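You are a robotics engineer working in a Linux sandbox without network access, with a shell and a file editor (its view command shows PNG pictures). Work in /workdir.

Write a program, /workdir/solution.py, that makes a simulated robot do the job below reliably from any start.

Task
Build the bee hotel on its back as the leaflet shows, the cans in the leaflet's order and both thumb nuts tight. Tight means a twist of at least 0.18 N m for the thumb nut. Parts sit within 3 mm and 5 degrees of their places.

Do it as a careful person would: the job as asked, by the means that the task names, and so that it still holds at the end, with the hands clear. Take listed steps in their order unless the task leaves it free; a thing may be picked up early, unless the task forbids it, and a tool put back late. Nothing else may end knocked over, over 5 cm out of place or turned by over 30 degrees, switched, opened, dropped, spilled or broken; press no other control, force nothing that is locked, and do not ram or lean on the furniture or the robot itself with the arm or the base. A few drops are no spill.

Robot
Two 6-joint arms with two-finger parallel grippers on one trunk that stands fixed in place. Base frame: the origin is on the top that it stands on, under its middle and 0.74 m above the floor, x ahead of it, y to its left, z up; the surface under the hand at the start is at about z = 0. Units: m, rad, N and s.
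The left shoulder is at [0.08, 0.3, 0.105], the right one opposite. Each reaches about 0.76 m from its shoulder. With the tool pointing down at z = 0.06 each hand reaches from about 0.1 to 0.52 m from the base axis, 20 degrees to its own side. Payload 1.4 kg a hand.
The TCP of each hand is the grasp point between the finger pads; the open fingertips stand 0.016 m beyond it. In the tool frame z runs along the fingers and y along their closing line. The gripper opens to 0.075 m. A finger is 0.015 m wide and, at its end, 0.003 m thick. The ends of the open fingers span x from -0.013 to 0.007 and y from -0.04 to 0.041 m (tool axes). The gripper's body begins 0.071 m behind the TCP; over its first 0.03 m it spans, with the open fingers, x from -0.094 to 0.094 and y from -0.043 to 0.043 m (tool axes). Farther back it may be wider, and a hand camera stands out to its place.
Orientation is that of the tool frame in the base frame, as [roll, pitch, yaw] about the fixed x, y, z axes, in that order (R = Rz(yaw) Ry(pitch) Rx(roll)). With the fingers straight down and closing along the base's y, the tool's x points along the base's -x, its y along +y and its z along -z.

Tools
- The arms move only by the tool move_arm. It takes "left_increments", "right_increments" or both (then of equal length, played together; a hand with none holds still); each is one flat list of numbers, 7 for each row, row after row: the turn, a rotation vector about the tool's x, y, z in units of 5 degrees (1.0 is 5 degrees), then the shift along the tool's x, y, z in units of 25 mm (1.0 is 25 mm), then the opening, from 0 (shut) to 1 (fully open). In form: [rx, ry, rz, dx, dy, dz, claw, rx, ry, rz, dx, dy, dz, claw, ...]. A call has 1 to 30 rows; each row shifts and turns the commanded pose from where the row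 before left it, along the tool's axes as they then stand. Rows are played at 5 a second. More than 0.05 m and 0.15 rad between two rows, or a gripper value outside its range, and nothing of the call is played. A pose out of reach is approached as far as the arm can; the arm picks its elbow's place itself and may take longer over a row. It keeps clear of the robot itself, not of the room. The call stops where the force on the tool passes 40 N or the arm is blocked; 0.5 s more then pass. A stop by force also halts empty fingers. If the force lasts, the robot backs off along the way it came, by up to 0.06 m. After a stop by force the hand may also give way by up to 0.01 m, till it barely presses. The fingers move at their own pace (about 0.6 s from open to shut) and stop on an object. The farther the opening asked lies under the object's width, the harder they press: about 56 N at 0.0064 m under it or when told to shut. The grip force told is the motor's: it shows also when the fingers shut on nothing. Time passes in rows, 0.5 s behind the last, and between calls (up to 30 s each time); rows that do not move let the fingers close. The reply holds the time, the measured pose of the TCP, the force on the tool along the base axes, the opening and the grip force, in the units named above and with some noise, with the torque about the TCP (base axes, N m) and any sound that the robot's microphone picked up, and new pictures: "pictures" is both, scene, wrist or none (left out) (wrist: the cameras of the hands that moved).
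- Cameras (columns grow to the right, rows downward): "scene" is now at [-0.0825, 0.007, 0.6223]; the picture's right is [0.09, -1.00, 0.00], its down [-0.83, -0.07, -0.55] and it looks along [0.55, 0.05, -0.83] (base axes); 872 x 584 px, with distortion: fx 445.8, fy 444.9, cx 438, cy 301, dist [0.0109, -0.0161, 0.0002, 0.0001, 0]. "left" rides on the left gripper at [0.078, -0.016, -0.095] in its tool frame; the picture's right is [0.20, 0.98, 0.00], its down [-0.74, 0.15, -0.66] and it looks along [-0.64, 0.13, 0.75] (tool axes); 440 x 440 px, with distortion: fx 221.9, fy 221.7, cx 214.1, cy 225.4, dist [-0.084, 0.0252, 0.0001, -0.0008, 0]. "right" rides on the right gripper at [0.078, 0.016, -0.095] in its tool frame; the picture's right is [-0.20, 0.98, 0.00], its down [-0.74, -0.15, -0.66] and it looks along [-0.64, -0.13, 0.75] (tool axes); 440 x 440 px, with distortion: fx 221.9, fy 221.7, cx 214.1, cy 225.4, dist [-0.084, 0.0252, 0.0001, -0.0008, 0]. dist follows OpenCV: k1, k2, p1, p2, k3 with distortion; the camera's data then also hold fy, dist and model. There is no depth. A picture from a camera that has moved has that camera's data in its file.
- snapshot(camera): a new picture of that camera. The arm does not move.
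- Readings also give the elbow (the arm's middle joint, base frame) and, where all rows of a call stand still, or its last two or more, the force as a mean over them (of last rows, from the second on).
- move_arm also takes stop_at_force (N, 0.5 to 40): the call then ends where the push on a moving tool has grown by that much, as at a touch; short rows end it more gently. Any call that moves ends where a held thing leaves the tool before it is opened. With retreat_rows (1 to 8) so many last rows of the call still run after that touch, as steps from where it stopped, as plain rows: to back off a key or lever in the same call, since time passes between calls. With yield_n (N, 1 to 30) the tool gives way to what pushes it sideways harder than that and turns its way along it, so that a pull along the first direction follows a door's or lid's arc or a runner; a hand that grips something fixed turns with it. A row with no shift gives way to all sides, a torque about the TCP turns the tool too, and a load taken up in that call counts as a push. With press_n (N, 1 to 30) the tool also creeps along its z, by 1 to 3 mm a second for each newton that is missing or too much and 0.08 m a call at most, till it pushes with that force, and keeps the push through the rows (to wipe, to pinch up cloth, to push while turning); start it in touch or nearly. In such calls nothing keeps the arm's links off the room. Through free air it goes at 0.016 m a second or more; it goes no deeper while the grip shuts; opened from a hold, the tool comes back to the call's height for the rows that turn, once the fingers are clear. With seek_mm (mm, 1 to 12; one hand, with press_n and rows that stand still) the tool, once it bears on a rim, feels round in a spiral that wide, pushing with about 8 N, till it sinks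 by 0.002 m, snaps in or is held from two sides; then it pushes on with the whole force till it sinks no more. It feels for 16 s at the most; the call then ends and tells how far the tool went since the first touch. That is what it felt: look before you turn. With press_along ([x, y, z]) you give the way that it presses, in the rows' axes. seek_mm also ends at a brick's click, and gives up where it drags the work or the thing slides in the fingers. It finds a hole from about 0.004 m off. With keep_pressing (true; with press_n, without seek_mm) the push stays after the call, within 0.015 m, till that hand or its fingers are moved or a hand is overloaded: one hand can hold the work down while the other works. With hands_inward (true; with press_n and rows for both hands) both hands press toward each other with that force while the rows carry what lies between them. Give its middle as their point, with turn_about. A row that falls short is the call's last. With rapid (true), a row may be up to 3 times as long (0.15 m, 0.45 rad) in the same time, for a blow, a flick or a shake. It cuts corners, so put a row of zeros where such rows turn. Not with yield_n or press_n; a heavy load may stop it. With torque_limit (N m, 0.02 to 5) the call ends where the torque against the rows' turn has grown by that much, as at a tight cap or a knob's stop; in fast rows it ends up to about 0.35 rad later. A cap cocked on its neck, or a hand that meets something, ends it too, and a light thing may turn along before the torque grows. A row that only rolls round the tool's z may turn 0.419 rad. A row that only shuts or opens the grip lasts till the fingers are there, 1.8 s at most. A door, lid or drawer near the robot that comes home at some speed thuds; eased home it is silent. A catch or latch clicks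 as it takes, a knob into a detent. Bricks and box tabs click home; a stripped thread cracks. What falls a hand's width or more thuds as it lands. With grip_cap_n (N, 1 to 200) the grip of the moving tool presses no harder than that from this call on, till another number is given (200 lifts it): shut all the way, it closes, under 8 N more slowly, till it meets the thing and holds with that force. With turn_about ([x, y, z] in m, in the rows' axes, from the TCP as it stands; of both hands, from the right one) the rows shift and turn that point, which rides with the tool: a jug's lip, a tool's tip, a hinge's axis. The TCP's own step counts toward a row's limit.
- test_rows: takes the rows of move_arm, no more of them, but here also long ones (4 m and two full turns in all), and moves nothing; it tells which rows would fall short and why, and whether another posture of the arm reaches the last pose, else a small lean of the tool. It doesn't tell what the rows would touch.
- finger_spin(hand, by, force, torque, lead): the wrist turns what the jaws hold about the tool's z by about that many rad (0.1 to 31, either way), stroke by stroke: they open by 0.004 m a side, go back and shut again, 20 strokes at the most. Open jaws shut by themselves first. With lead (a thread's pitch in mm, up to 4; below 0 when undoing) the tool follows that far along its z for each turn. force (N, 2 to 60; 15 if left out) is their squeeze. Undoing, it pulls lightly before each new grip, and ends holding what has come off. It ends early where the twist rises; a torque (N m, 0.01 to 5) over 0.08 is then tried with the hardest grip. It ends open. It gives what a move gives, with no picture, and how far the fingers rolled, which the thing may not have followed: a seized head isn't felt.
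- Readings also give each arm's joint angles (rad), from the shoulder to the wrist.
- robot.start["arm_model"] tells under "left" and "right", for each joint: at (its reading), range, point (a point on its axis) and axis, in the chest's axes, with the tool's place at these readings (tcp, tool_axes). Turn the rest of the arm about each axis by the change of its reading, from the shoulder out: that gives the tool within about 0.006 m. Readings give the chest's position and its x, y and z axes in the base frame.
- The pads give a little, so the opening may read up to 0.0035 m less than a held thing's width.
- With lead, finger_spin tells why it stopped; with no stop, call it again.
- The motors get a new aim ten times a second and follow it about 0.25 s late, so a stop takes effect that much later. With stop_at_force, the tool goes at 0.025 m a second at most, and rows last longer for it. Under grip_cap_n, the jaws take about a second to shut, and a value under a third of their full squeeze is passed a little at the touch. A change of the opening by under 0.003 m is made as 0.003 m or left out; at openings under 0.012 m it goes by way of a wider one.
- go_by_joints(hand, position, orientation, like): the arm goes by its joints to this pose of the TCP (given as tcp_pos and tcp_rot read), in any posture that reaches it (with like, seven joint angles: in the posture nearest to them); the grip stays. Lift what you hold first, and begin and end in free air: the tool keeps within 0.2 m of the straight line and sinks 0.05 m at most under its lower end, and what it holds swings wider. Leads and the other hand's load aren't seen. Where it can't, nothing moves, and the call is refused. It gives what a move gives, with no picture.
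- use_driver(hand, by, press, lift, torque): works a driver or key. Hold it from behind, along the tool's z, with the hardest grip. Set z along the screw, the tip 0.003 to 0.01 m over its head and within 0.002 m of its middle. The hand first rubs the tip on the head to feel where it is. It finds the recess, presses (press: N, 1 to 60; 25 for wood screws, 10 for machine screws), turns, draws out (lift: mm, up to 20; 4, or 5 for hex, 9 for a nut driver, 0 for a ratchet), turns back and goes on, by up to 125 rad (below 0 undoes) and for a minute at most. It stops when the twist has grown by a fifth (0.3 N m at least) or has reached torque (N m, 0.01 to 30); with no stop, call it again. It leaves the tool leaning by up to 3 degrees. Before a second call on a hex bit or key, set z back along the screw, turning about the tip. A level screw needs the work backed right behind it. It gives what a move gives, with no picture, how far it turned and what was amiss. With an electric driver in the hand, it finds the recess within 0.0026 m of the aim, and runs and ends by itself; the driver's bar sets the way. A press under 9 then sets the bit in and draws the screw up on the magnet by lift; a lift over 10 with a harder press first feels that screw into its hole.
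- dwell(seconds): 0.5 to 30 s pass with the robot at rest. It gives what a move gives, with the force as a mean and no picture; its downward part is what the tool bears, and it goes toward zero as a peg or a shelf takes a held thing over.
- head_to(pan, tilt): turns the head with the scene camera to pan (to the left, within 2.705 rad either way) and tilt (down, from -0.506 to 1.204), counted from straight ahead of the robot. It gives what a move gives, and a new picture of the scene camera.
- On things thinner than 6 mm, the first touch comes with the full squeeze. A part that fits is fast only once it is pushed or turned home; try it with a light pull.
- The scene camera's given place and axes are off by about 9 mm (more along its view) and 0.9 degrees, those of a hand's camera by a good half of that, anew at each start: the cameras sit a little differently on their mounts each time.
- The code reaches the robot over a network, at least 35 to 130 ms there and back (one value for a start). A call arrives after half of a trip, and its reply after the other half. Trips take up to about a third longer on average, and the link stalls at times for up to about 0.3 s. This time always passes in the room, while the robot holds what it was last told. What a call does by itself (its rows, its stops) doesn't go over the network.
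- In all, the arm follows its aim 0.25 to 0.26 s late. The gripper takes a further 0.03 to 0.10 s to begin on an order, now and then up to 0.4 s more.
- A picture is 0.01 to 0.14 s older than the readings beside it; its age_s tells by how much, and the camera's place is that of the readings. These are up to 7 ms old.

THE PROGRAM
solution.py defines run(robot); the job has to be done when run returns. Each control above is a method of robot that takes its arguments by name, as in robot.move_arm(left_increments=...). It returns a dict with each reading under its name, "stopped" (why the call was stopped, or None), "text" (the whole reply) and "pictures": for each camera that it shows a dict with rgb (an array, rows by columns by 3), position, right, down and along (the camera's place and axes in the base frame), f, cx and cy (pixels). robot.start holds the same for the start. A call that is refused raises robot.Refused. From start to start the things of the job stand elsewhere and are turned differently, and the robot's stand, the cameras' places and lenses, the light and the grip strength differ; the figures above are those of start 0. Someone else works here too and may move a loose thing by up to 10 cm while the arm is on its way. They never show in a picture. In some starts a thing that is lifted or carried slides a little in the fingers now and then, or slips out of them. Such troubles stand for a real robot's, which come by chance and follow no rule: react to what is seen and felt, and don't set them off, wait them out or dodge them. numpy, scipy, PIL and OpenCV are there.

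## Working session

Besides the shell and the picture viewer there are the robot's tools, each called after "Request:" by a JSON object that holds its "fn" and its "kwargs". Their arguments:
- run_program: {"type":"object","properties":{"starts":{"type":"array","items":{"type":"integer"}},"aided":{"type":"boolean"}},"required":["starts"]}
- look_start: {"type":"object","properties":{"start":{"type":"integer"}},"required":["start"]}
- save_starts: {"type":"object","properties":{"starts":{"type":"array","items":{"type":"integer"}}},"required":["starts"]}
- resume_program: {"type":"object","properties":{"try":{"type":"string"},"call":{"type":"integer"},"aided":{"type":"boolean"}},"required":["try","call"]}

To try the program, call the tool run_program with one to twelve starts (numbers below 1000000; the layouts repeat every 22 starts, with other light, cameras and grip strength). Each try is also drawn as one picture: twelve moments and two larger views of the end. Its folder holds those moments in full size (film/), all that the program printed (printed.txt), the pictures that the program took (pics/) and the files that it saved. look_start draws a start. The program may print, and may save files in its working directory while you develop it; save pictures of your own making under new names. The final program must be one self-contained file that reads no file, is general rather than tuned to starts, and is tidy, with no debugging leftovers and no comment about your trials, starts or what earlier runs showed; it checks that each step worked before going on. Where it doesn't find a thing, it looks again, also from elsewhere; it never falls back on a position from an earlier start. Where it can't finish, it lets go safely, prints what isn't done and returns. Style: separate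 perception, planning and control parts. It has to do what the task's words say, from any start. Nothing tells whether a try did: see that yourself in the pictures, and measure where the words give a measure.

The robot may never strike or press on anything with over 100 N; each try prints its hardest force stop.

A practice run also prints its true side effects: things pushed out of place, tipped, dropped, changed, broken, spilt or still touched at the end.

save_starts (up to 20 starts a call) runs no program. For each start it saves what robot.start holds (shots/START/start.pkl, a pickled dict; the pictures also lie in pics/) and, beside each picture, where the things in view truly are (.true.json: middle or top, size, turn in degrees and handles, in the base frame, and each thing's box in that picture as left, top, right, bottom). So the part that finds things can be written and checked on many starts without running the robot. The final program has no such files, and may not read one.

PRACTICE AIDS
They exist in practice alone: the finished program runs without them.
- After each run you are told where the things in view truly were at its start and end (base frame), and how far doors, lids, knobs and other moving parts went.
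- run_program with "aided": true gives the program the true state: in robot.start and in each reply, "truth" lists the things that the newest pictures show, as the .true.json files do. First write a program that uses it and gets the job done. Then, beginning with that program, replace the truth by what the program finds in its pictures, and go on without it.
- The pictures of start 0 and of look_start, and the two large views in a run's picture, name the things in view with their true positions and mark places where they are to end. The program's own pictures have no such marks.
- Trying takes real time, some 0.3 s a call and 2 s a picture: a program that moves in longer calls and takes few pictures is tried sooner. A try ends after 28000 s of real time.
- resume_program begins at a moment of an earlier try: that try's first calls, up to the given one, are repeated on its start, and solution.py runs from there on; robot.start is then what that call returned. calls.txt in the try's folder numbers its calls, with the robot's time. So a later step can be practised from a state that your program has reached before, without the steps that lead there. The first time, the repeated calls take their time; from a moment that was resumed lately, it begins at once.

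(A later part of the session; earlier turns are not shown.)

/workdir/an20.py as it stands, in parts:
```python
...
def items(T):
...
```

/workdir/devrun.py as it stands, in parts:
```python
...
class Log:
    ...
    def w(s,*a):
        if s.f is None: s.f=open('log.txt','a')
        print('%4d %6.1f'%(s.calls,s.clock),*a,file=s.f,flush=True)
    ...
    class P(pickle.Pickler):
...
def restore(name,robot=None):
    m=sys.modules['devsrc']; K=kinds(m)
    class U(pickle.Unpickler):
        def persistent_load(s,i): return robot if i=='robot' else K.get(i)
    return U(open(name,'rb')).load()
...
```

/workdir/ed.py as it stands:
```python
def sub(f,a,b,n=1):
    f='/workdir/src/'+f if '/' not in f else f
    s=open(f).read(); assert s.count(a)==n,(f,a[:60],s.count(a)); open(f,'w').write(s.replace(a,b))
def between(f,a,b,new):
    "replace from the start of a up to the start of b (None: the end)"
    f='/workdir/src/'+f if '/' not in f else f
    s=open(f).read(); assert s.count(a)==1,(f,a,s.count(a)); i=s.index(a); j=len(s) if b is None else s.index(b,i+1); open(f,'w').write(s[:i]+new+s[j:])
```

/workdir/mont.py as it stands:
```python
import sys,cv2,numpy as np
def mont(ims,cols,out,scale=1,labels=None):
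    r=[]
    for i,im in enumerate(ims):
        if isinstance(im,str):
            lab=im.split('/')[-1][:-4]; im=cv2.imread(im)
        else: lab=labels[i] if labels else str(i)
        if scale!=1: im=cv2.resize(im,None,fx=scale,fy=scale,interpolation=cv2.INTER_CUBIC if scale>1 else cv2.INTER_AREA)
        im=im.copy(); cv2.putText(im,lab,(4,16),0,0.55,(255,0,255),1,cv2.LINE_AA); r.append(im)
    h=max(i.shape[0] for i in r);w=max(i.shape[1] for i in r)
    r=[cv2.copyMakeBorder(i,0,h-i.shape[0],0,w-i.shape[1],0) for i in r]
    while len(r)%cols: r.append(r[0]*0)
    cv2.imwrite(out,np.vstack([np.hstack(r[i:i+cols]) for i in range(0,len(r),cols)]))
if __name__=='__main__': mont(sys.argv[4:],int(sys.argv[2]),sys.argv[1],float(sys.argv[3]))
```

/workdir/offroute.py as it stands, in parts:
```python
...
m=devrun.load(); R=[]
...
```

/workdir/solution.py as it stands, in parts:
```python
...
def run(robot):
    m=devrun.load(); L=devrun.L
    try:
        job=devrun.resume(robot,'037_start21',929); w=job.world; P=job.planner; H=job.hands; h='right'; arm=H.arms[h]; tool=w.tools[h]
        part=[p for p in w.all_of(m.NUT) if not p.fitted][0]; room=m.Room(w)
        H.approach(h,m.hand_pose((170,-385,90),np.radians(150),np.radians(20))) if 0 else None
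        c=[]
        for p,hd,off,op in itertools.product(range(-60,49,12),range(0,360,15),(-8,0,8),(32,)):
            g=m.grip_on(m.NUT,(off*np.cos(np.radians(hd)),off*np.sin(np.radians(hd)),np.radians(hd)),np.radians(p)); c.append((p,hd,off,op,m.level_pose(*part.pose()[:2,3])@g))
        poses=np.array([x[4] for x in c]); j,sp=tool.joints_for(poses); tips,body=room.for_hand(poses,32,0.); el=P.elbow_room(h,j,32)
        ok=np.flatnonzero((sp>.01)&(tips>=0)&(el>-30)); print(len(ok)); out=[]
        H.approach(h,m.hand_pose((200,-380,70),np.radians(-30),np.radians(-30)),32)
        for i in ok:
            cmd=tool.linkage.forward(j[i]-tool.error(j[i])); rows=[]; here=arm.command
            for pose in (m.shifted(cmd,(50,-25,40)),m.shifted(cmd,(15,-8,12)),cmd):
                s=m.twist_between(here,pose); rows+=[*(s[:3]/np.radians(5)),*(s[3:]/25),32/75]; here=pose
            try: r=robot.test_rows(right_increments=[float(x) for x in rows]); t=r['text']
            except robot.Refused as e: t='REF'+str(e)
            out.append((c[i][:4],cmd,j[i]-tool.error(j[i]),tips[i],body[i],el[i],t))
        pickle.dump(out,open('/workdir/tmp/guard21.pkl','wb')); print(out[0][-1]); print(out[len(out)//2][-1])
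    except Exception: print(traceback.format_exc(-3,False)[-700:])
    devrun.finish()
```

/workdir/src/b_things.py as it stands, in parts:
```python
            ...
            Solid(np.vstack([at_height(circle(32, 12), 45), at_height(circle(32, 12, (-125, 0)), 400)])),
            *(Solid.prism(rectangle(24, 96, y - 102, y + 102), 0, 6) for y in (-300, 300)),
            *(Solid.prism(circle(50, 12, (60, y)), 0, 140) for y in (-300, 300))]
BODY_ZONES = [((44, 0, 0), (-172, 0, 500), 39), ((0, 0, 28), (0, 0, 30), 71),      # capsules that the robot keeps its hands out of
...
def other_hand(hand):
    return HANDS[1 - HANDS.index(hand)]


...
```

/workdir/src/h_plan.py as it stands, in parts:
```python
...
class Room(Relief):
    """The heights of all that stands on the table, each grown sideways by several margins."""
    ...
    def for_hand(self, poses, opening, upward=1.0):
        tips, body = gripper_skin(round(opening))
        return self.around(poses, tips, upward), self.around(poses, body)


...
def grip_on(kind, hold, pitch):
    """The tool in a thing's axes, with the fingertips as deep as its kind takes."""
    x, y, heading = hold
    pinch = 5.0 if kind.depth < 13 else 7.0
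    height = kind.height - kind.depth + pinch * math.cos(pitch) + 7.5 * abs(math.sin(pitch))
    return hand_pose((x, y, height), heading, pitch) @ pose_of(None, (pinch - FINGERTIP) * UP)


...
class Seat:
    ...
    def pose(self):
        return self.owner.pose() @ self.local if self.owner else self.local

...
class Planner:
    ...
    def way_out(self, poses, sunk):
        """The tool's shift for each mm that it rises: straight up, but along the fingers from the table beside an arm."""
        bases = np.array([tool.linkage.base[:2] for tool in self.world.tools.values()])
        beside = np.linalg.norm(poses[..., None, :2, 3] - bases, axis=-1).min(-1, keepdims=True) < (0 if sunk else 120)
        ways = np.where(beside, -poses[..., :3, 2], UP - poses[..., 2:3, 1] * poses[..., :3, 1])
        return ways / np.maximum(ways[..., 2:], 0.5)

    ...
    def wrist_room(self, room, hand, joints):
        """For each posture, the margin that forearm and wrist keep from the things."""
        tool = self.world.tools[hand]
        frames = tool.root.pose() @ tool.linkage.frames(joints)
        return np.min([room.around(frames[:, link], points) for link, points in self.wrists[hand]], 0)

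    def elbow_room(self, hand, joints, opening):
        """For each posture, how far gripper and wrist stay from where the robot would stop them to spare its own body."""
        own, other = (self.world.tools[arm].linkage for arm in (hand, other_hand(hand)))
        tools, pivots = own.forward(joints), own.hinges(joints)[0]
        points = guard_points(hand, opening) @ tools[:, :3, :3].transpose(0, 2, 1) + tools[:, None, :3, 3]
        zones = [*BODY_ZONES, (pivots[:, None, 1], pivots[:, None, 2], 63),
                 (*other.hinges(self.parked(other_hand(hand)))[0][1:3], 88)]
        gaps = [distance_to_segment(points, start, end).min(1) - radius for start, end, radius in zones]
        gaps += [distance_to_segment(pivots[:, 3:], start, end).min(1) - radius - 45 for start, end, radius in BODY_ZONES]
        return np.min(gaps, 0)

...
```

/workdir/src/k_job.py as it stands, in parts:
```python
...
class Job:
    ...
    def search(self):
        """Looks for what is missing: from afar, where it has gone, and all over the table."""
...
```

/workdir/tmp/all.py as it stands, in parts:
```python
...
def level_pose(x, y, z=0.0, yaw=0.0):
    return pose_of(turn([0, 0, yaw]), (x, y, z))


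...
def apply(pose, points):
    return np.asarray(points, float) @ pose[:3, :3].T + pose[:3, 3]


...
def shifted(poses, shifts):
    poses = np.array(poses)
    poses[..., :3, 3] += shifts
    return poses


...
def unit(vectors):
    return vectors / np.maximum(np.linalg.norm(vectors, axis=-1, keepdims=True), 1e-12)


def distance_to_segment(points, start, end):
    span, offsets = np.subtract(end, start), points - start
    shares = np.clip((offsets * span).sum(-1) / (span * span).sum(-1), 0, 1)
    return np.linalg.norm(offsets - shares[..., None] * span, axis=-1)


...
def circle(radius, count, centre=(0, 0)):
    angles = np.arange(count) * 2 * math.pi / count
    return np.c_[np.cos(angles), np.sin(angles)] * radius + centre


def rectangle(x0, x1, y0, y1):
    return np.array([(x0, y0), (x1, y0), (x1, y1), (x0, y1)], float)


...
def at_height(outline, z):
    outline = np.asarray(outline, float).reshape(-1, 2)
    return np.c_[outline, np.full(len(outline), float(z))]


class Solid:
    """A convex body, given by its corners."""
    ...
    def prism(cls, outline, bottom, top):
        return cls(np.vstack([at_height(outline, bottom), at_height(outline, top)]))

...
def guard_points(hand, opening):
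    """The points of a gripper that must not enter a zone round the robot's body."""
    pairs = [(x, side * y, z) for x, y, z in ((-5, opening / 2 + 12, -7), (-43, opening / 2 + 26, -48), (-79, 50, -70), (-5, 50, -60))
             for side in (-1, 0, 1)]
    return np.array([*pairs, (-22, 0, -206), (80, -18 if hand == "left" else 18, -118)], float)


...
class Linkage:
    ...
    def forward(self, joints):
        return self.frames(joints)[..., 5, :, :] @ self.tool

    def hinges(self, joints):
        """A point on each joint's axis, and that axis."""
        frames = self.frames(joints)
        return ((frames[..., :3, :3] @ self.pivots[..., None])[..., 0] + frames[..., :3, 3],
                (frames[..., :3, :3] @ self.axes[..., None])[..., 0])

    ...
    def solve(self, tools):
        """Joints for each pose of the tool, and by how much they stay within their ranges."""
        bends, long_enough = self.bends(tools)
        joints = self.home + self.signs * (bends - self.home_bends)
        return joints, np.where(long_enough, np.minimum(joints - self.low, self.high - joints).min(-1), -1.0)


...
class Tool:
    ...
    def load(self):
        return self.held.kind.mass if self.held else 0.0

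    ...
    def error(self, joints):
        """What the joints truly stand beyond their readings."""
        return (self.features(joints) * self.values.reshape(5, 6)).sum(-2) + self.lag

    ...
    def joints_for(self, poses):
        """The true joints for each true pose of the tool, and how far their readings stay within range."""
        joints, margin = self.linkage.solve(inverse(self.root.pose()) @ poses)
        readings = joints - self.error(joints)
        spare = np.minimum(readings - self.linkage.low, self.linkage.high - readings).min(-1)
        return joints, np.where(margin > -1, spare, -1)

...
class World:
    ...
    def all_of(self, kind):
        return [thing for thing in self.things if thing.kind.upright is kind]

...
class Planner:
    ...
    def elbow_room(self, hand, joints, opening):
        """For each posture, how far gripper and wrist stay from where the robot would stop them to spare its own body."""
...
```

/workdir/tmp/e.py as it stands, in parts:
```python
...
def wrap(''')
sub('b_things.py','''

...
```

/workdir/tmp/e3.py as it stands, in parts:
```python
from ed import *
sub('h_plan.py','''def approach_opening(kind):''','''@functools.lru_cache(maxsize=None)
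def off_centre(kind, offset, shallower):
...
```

```bash
cd /workdir && sed -i "s/'037_start21',929/'037_start21',940/" solution.py; python3 lg.py 037_start21 977 987 "mv " | cut -c1-260; python3 - <<'E'
import pickle
r=pickle.load(open('/workdir/runs/037_start21/record.pkl','rb'))
for i in range(len(r)-10,len(r)-1):
    n,a,x=r[i]; print(i+781,n,x.get('right_tcp_pos'),x.get('right_contact_force'),[v for k,v in x.items() if 'reach' in k or k=='stopped'])
E
```

```text
977 pick thumb nut right [True] (112.1 -359.1 0.1 y-0.0 l0.0) pitch 42.00 
978 mv r d [-0.67 -0.55 5.39 -5.33 0.14 -0.53] err [-0.18 -0.14 -0.95 0.75 0.04 -0.01] bias [-0. 0.42 0.19 -0.33 0.12 0.1 ] F [1.2, 0.4, 0.3] 
978 settle 3.43 -2.65 
979 mv r d [-0.16 -0.14 -1. 0.85 0.05 -0.03] err [ 0.04 -0.14 0.15 0.39 0.06 -0.1 ] bias [ 0. 0.39 0.19 -0.25 0.12 0.09] F [-0.1, 0.2, -1.2] 
979 settle 1.77 -1.60 
980 pick thumb nut right [True] (112.1 -359.1 0.1 y-0.0 l0.0) pitch 42.00 
981 mv r d [-0.2 -0.01 3.99 -3.54 0.19 -0.28] err [-0.03 -0.07 -0.59 0.31 0.12 -0.15] bias [ 0. 0.39 0.19 -0.25 0.12 0.09] F [0.0, 0.0, 1.0] 
982 mv r d [-0.12 0.09 0.59 -0.96 0.19 -0.22] err [-0.06 0.1 0.41 -0.79 0.15 -0.17] bias [ 0. 0.39 0.19 -0.25 0.12 0.09] F [3.6, -0.3, 6.2] 
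982 settle 0.80 2.57 
983 call move_arm {'right_increments': 2, 'grip_cap_n': 200} {'stopped': 'stopped in row 1 (right hand): the force on the tool passed its limit at 40 N (the readings are from 
983 width 0.00 
984 call move_arm {'right_increments': 2} {'stops so far': '1, the hardest at 40 N'} [0.3, -1.0, 0.3] [0.04, 0.0, -0.04] 0.0381 
984 SETBACK the fingers have missed the thumb nut 
985 call move_arm {'right_increments': 4} {'right hand out of reach, approached as far as the arm can': "row 1 (row 1: the arm would meet the robot's body; short by 0.008 m a 
985 mv r d [ 0.13 -5.41 -2.82 8.2 -0.09 0.05] err [ 0.34 -5.37 -2.84 8.18 -0. 0.07] bias [ 0. 0.39 0.19 -0.25 0.12 0.09] F [0.9, -0.6, 0.0] 
986 call move_arm {'right_increments': 4} {'stops so far': '1, the hardest at 40 N'} [-0.7, 0.0, -0.4] [0.01, 0.01, 0.0] 0.0381 
986 mv r d [ 0.19 -5.39 -2.84 8.21 -0.05 0.07] err [-0.2 0.19 -0.21 0.62 -0.14 -0.02] bias [ 0. 0.39 0.19 -0.25 0.12 0.09] F [-0.7, 0.0, -0.4] 
987 call move_arm {'right_increments': 10} {'stops so far': '1, the hardest at 40 N'} [0.4, 0.7, -0.9] [-0.03, -0.01, 0.0] 0.0381 
987 mv r d [-29.97 -14.35 -33.62 4.82 -3.66 3.43] err [-0.4 0.12 -0.17 1.1 -0.38 -0.09] bias [ 0. 0.39 0.19 -0.25 0.12 0.09] F [0.4, 0.7, -0.9]
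978 go_by_joints [0.1332, -0.3726, 0.0421] [1.2, 0.4, 0.3] [None]
979 go_by_joints [0.1371, -0.3757, 0.0435] [-0.1, 0.2, -1.2] [None]
980 snapshot None None [None]
981 move_arm [0.1239, -0.3671, 0.0313] [0.0, 0.0, 1.0] [None]
982 go_by_joints [0.1233, -0.367, 0.0308] [3.6, -0.3, 6.2] [None]
983 move_arm [0.1255, -0.3665, 0.0349] [0.5, -0.2, 1.3] ['stopped in row 1 (right hand): the force on the tool passed its limit at 40 N (the readings are from after the stop); the commanded pose is now the measured one']
984 move_arm [0.1259, -0.3665, 0.0351] [0.3, -1.0, 0.3] [None]
985 move_arm [0.1257, -0.3665, 0.0352] [0.9, -0.6, 0.0] [None, "row 1 (row 1: the arm would meet the robot's body; short by 0.008 m and 0.017 rad)"]
986 move_arm [0.1266, -0.3666, 0.0683] [-0.7, 0.0, -0.4] [None]
```

Request:
{"fn": "resume_program", "kwargs": {"try": "037_start21", "call": 940}}

```text
start 21: the program ran to its end; ended at 1258 s after 107 calls; force stops 0; side effects: none; picture: runs/039_start21/film.png
truly, at the start (base frame, m): bee hotel frame middle [0.378, -0.104, 0.039], turned -95.0 degrees; divider board middle [0.442, 0.124, 0.031], turned -90.0 degrees; divider board middle [0.494, 0.124, 0.031], turned -90.0 degrees; cane block middle [0.353, 0.139, 0.031], turned -97.0 degrees; bamboo cane middle [0.286, -0.326, 0.042], turned -78.0 degrees; bamboo cane middle [0.327, -0.317, 0.042], turned -78.0 degrees; bamboo cane middle [0.295, -0.369, 0.042], turned -78.0 degrees; bamboo cane middle [0.337, -0.36, 0.042], turned -78.0 degrees; bamboo cane middle [0.305, -0.412, 0.042], turned -78.0 degrees; bamboo cane middle [0.346, -0.403, 0.042], turned -78.0 degrees; bamboo cane middle [0.314, -0.455, 0.042], turned -78.0 degrees; bamboo cane middle [0.355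, -0.446, 0.042], turned -78.0 degrees; nesting can middle [0.202, 0.1, 0.036], turned -164.0 degrees; nesting can middle [0.264, 0.259, 0.036], turned -7.0 degrees; nesting can middle [0.453, 0.332, 0.036], turned -65.0 degrees; drilled log middle [0.138, -0.476, 0.027], turned -133.0 degrees
truly, at the end (base frame, m): bee hotel frame middle [0.378, -0.105, 0.039], turned -95.0 degrees; divider board middle [0.324, -0.099, 0.033], turned -95.0 degrees; cane block middle [0.357, -0.103, 0.041], turned -95.0 degrees; bamboo cane middle [0.368, -0.125, 0.068], turned -51.0 degrees; bamboo cane middle [0.375, -0.042, 0.068], turned -35.0 degrees; bamboo cane middle [0.372, -0.084, 0.068], turned -20.0 degrees; bamboo cane middle [0.365, -0.167, 0.068], turned -34.0 degrees; bamboo cane middle [0.341, -0.123, 0.068], turned -35.0 degrees; bamboo cane middle [0.349, -0.039, 0.068], turned -35.0 degrees; bamboo cane middle [0.346, -0.081, 0.068], turned -20.0 degrees; bamboo cane middle [0.338, -0.165, 0.068], turned -50.0 degrees; nesting can middle [0.298, -0.042, 0.046], turned 176.0 degrees; nesting can middle [0.292, -0.095, 0.046], turned -72.0 degrees; nesting can middle [0.287, -0.152, 0.046], turned -116.0 degrees; drilled log middle [0.424, -0.109, 0.053], turned -116.0 degrees; drilled cork middle [0.418, -0.054, 0.049], turned 63.0 degrees
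105
right hand would fall short: row 3 (row 3: the arm would meet the robot's body; short by 0.011 m and 0.0 rad; no clear posture reaches the last pose from here; it does with the tool turned by [0.0, 0.262, 0.0] rad about the base axes)
right hand would fall short: row 2, 3 (row 2: the arm would meet the robot's body; short by 0.009 m and 0.0 rad; no clear posture reaches the last pose from here)
calls 942 clock 1248.4 real 25 cpu 1
```

```bash
cd /workdir && cat > tmp/o10.py <<'E'
exec(open('/workdir/offroute.py').read().split("for run in")[0])
import pickle,re
old=devrun.restore('/workdir/runs/037_start21/cp/940.pkl'); w=old.world; P=m.Planner(w)
D=pickle.load(open('/workdir/tmp/guard21.pkl','rb'))
for c,cmd,j,tips,body,el,t in D:
    s=re.search(r'short: (row [\d, ]+).*short by ([\d.]+)',t)
    if body>=0 or not s: print(c[:3],tips,body,'el %.0f'%el,'read %.0f'%P.elbow_room('right',j[None],32)[0],cmd[:3,3].round(),s.groups() if s else 'OK', 'noposture' if 'no clear posture' in t else '')
E
python3 tmp/o10.py
```

```text
(-48, 0, 0) 2 -1 el -4 read -6 [ 120. -361.   28.] OK 
(-48, 0, 8) 3 -1 el 1 read -1 [ 128. -361.   28.] OK 
(-48, 345, -8) 2 -1 el -5 read -7 [ 111. -360.   28.] OK 
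(-36, 0, 8) 2 3 el -9 read -11 [ 125. -361.   28.] ('row 3 ', '0.012') noposture
(-36, 285, 8) 1 8 el -16 read -24 [ 114. -369.   27.] ('row 3 ', '0.019') noposture
(-36, 300, 0) 1 12 el -13 read -21 [ 113. -362.   27.] ('row 3 ', '0.021') noposture
(-36, 300, 8) 3 12 el -8 read -16 [ 117. -369.   27.] ('row 3 ', '0.01') noposture
(-36, 315, 0) 3 12 el -5 read -13 [ 114. -362.   27.] ('row 3 ', '0.019') noposture
(-36, 315, 8) 3 12 el 1 read -7 [ 120. -368.   27.] ('row 3 ', '0.004') noposture
(-36, 330, -8) 0 3 el -14 read -16 [ 108. -358.   28.] ('row 2, 3 ', '0.006') noposture
(-36, 330, 0) 3 8 el -8 read -10 [ 115. -362.   28.] ('row 3 ', '0.015') noposture
(-36, 330, 8) 2 12 el -2 read -4 [ 122. -366.   28.] ('row 3 ', '0.005') noposture
(-36, 345, 0) 2 3 el -12 read -14 [ 116. -361.   28.] ('row 3 ', '0.015') noposture
(-36, 345, 8) 2 5 el -6 read -8 [ 124. -363.   28.] ('row 3 ', '0.007') noposture
```

```bash
cd /workdir && python3 mont.py tmp/a.png 2 0.8 runs/037_start21/ov/{980_right,929_right}.jpg
```

```text
(no output)
```

View /workdir/tmp/a.png

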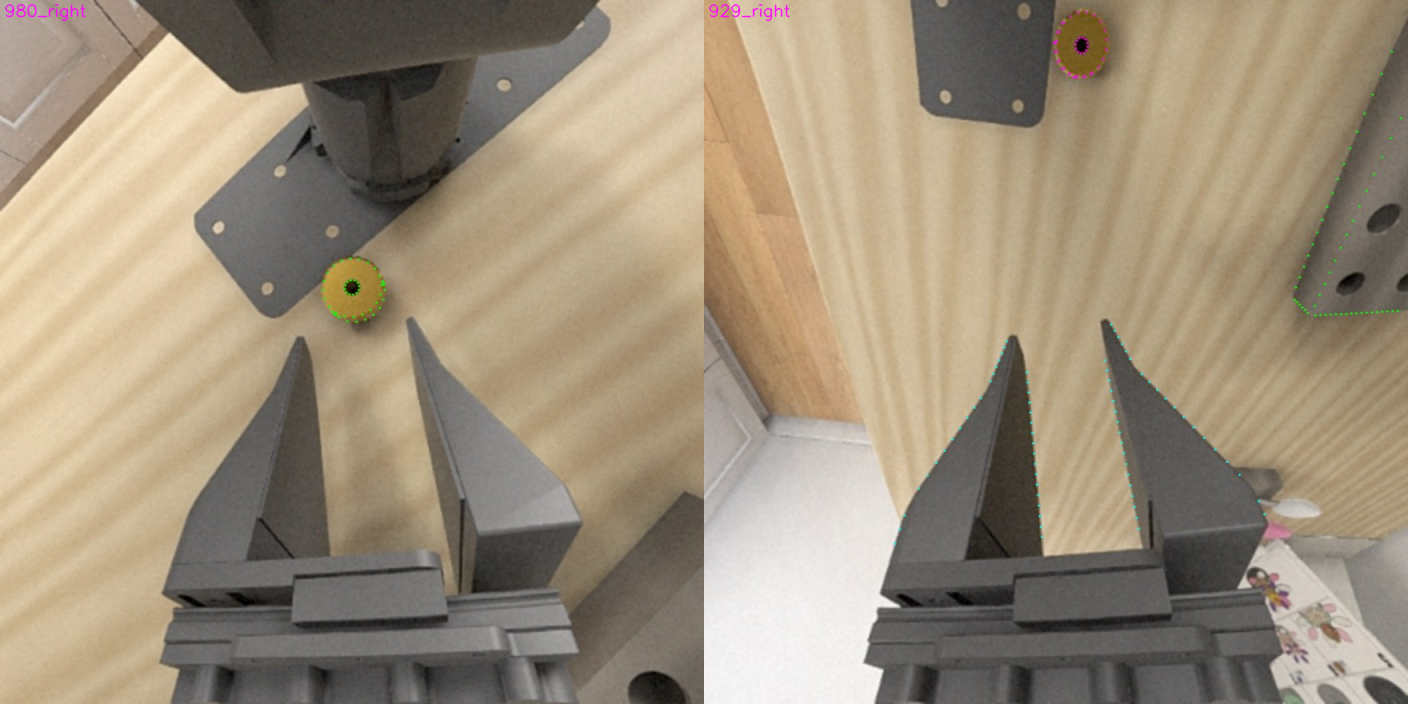

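```bash
cd /workdir && cat > tmp/o10.py <<'E'
exec(open('/workdir/offroute.py').read().split("for run in")[0])
import pickle,re
old=devrun.restore('/workdir/runs/037_start21/cp/940.pkl'); w=old.world; P=m.Planner(w)
D=pickle.load(open('/workdir/tmp/guard21.pkl','rb')); own=w.tools['right'].linkage
def gaps(pose):
    j=own.solve(pose)[0]; pv=own.hinges(j)[0]; pts=m.apply(pose,m.guard_points('right',32))
    Z=[*m.BODY_ZONES,(pv[1],pv[2],63)]
    return np.array([m.distance_to_segment(pts,np.array(s,float),np.array(e,float))-r for s,e,r in Z])
for c,cmd,j,tips,body,el,t in D:
    s=re.search(r'short: (row [\d, ]+).*short by ([\d.]+)',t)
    if s and s[1]!='row 3 ': continue
    d=float(s[2])*1000 if s else 0; g=gaps(m.shifted(cmd,d*m.unit(np.array([15,-8,12.]))))
    o=np.argsort(g.ravel())[:2]
    print(c[:3],'ok' if not s else int(d),*['z%dp%d:%.0f'%(*np.unravel_index(i,g.shape),g.ravel()[i]) for i in o],end=' | ')
E
python3 tmp/o10.py
```

```text
(-48, 0, -8) 11 z6p13:-5 z4p2:12 | (-48, 0, 0) ok z6p13:-6 z4p2:13 | (-48, 0, 8) ok z6p13:-1 z4p2:21 | (-48, 15, -8) 18 z6p13:-4 z4p2:10 | (-48, 15, 0) 12 z6p13:-3 z4p2:14 | (-48, 15, 8) 4 z6p13:-4 z4p2:16 | (-48, 30, 0) 16 z6p13:-4 z4p2:9 | (-48, 30, 8) 13 z6p13:-3 z4p2:14 | (-48, 45, 0) 20 z6p13:-4 z6p11:-1 | (-48, 45, 8) 18 z6p13:-4 z6p11:4 | (-48, 60, 0) 20 z6p11:-15 z2p11:-7 | (-48, 60, 8) 20 z6p11:-12 z6p13:-6 | (-48, 285, 8) 18 z4p0:-10 z4p1:15 | (-48, 345, -8) ok z6p13:-7 z4p0:-1 | (-36, 0, 0) 18 z6p13:-5 z4p2:22 | (-36, 0, 8) 12 z6p13:-4 z4p2:26 | (-36, 15, 0) 22 z6p13:-2 z4p2:17 | (-36, 15, 8) 18 z6p13:-1 z4p2:22 | (-36, 30, -8) 22 z6p11:-3 z6p13:0 | (-36, 30, 0) 19 z6p13:-1 z6p11:2 | (-36, 30, 8) 19 z6p13:0 z6p11:9 | (-36, 45, 0) 17 z6p11:-14 z4p2:-1 | (-36, 45, 8) 13 z6p11:-10 z6p13:-3 | (-36, 285, 8) 19 z4p0:-11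 z4p1:14 | (-36, 300, 0) 21 z4p0:-6 z6p13:14 | (-36, 300, 8) 10 z4p0:-9 z6p13:12 | (-36, 315, 0) 19 z4p0:0 z6p13:6 | (-36, 315, 8) 4 z4p0:-4 z6p13:3 | (-36, 330, 0) 15 z6p13:-1 z4p0:6 | (-36, 330, 8) 5 z6p13:-1 z4p0:6 | (-36, 345, 0) 15 z6p13:-5 z4p0:14 | (-36, 345, 8) 7 z6p13:-4 z4p0:16 | (-24, 30, 0) 19 z6p11:-11 z4p2:4 | (-24, 30, 8) 15 z6p11:-6 z6p13:1 | (-24, 285, 8) 20 z4p0:-12 z4p1:14 | (-24, 300, 0) 22 z4p0:-8 z6p13:5 | (-24, 300, 8) 13 z4p0:-9 z6p13:4 | 
```

```bash
cd /workdir && cat > tmp/e4.py <<'E'
from ed import *
sub('h_plan.py','''        own, other = (self.world.tools[arm].linkage for arm in (hand, other_hand(hand)))
        tools, pivots = own.forward(joints), own.hinges(joints)[0]
''','''        own, other = (self.world.tools[arm].linkage for arm in (hand, other_hand(hand)))
        readings = joints - self.world.tools[hand].error(joints)
        tools, pivots = own.forward(readings), own.hinges(readings)[0]
''')
sub('b_things.py','''            *(Solid.prism(rectangle(24, 96, y - 102, y + 102), 0, 6) for y in (-300, 300)),
''','''            *(Solid.prism(rectangle(24, 96, y - 102, y + 102), 0, 6) for y in (-300, 300)),
''')
E
PYTHONPATH=. python3 tmp/e4.py; cat > tmp/o11.py <<'E'
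exec(open('/workdir/offroute.py').read().split("for run in")[0])
import itertools
old=devrun.restore('/workdir/runs/037_start21/cp/940.pkl'); w=old.world; P=m.Planner(w); tool=w.tools['right']
part=[p for p in w.all_of(m.NUT) if not p.fitted][0]
m.FIXTURES+=[m.Solid(np.vstack([m.at_height(m.rectangle(24,96,-402,-198),0),m.at_height(m.circle(36,12,(60,-300)),70)]))]
room=m.Room(w)
for p,off,up in itertools.product((-42,-45,-48),(0,4.5,8),(0,3)):
    o=[]
    for hd in (315,330,345,360):
        g=m.grip_on(m.NUT,(off*np.cos(np.radians(hd)),off*np.sin(np.radians(hd)),np.radians(hd)),np.radians(p)); pose=m.level_pose(*part.pose()[:2,3],up)@g
        way=P.way_out(pose,0); poses=np.array([m.shifted(pose,s*way) for s in (0,11,22,35)]); j,sp=tool.joints_for(poses)
        t,b=room.for_hand(poses[:1],38,0.); o.append('%d: t%d b%d w%d %s'%(hd,t[0],b[0],P.wrist_room(room,'right',j[:1])[0],P.elbow_room('right',j,38).round().astype(int)))
    print(p,off,up,*o,sep=' | ')
E
python3 tmp/o11.py
```

```text
-42 | 0 | 0 | 315: t-1 b8 w18 [-14  -6   5  18] | 330: t-1 b8 w18 [-5  3  8 15] | 345: t1 b8 w18 [-8 -2  4 11] | 360: t5 b5 w18 [-11  -5   0   7]
-42 | 0 | 3 | 315: t-1 b8 w18 [-14  -6   5  18] | 330: t-1 b8 w18 [-5  3  8 14] | 345: t2 b8 w18 [-8 -2  4 11] | 360: t5 b8 w18 [-11  -5   1   7]
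-42 | 4.5 | 0 | 315: t-1 b8 w18 [-10  -2   9  21] | 330: t0 b8 w18 [ 0  5 11 17] | 345: t5 b5 w18 [-5  1  7 13] | 360: t5 b5 w18 [-8 -3  3  9]
-42 | 4.5 | 3 | 315: t-1 b8 w18 [-10  -2  10  21] | 330: t0 b8 w18 [-1  5 11 17] | 345: t5 b5 w18 [-5  1  7 13] | 360: t5 b5 w18 [-8 -3  3  9]
-42 | 8 | 0 | 315: t-1 b8 w18 [-7  2 12 22] | 330: t3 b8 w18 [ 2  8 13 19] | 345: t5 b3 w18 [-2  3  9 15] | 360: t5 b3 w18 [-6 -1  5 11]
-42 | 8 | 3 | 315: t-1 b8 w18 [-7  2 13 22] | 330: t3 b8 w18 [ 2  7 13 18] | 345: t5 b5 w18 [-2  3  9 15] | 360: t5 b5 w18 [-6 -1  5 11]
-45 | 0 | 0 | 315: t-1 b2 w18 [-13  -4   8  21] | 330: t-1 b2 w18 [-4  6 12 18] | 345: t1 b2 w8 [-5  2  8 14] | 360: t5 b2 w8 [-8 -2  3 10]
-45 | 0 | 3 | 315: t-1 b5 w18 [-14  -4   8  21] | 330: t-1 b5 w18 [-4  6 11 17] | 345: t2 b5 w12 [-5  1  7 14] | 360: t5 b5 w12 [-9 -3  3 10]
-45 | 4.5 | 0 | 315: t-1 b2 w18 [-9  0 12 23] | 330: t0 b2 w18 [ 1  9 14 20] | 345: t5 b2 w8 [-2  4 10 16] | 360: t5 b2 w8 [-6  0  6 12]
-45 | 4.5 | 3 | 315: t-1 b5 w18 [-10   0  12  23] | 330: t0 b5 w18 [ 0  8 14 20] | 345: t5 b3 w12 [-2  4 10 16] | 360: t5 b3 w12 [-6  0  6 12]
-45 | 8 | 0 | 315: t-1 b2 w18 [-6  3 15 25] | 330: t3 b2 w18 [ 4 11 16 21] | 345: t5 b1 w8 [ 1  6 12 18] | 360: t5 b-1 w8 [-4  2  8 14]
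-45 | 8 | 3 | 315: t-1 b5 w18 [-6  4 16 25] | 330: t3 b5 w18 [ 4 10 16 21] | 345: t5 b2 w12 [ 0  6 12 18] | 360: t5 b2 w12 [-4  2  8 14]
-48 | 0 | 0 | 315: t-1 b-1 w18 [-12  -2  11  24] | 330: t-1 b-1 w8 [-3  8 15 21] | 345: t1 b-1 w1 [-2  5 11 17] | 360: t5 b-1 w1 [-6  0  6 13]
-48 | 0 | 3 | 315: t-1 b-1 w18 [-13  -2  11  24] | 330: t-1 b-1 w12 [-3  8 14 20] | 345: t2 b-1 w3 [-2  4 10 17] | 360: t5 b-1 w3 [-6  0  6 13]
-48 | 4.5 | 0 | 315: t-1 b-1 w18 [-8  2 15 26] | 330: t0 b-1 w8 [ 2 11 17 23] | 345: t5 b-1 w1 [ 1  7 13 19] | 360: t5 b-1 w1 [-3  3  9 15]
-48 | 4.5 | 3 | 315: t-1 b-1 w18 [-9  2 15 26] | 330: t0 b-1 w12 [ 1 11 17 22] | 345: t5 b-1 w3 [ 1  7 13 19] | 360: t5 b-1 w3 [-4  3  8 15]
-48 | 8 | 0 | 315: t-1 b-1 w18 [-5  6 18 27] | 330: t3 b-1 w8 [ 5 13 19 24] | 345: t5 b-1 w1 [ 3  9 15 21] | 360: t5 b-1 w1 [-1  5 10 17]
-48 | 8 | 3 | 315: t-1 b-1 w18 [-5  6 19 27] | 330: t5 b-1 w12 [ 5 13 18 24] | 345: t5 b-1 w3 [ 3  9 15 20] | 360: t5 b-1 w3 [-2  5 10 16]
```

```bash
cd /workdir; ls; wc -l src/*; ls runs | tail -15
```

```text
__pycache__
an1.py
an10.py
an11.py
an12.py
an13.py
an14.py
an15.py
an16.py
an17.py
an18.py
an19.py
an2.py
an20.py
an21.py
an22.py
an23.py
an24.py
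an25.py
an26.py
an27.py
an28.py
an29.py
an3.py
an30.py
an31.py
an32.py
an33.py
an34.py
an35.py
an36.py
an37.py
an38.py
an39.py
an4.py
an40.py
an41.py
an42.py
an43.py
an44.py
an45.py
an5.py
an6.py
an7.py
an8.py
an9.py
ba.py
bak
build.py
crop.py
dev.py
devrun.py
ed.py
kin.py
lg.py
mkres.py
models_dev.py
mont.py
mv.py
off.py
offplan.py
offroute.py
ortho.py
pics
plot.py
replay.py
runs
shots
solution.py
src
start0
t1.py
t2.py
tmp
zoom.py
   153 src/a_geometry.py
   166 src/b_shape.py
   296 src/b_things.py
    80 src/c_linkage.py
   230 src/d_view.py
   130 src/e_search.py
   179 src/f_world.py
   404 src/g_scene.py
   404 src/h_plan.py
   143 src/i_control.py
   407 src/j_skills.py
   256 src/k_job.py
  2848 total
033_start8
033_start9
034_start11
034_start12
034_start16
034_start17
034_start21
034_start33
034_start4
034_start8
035_start12
036_start12
037_start21
038_start21
039_start21
```

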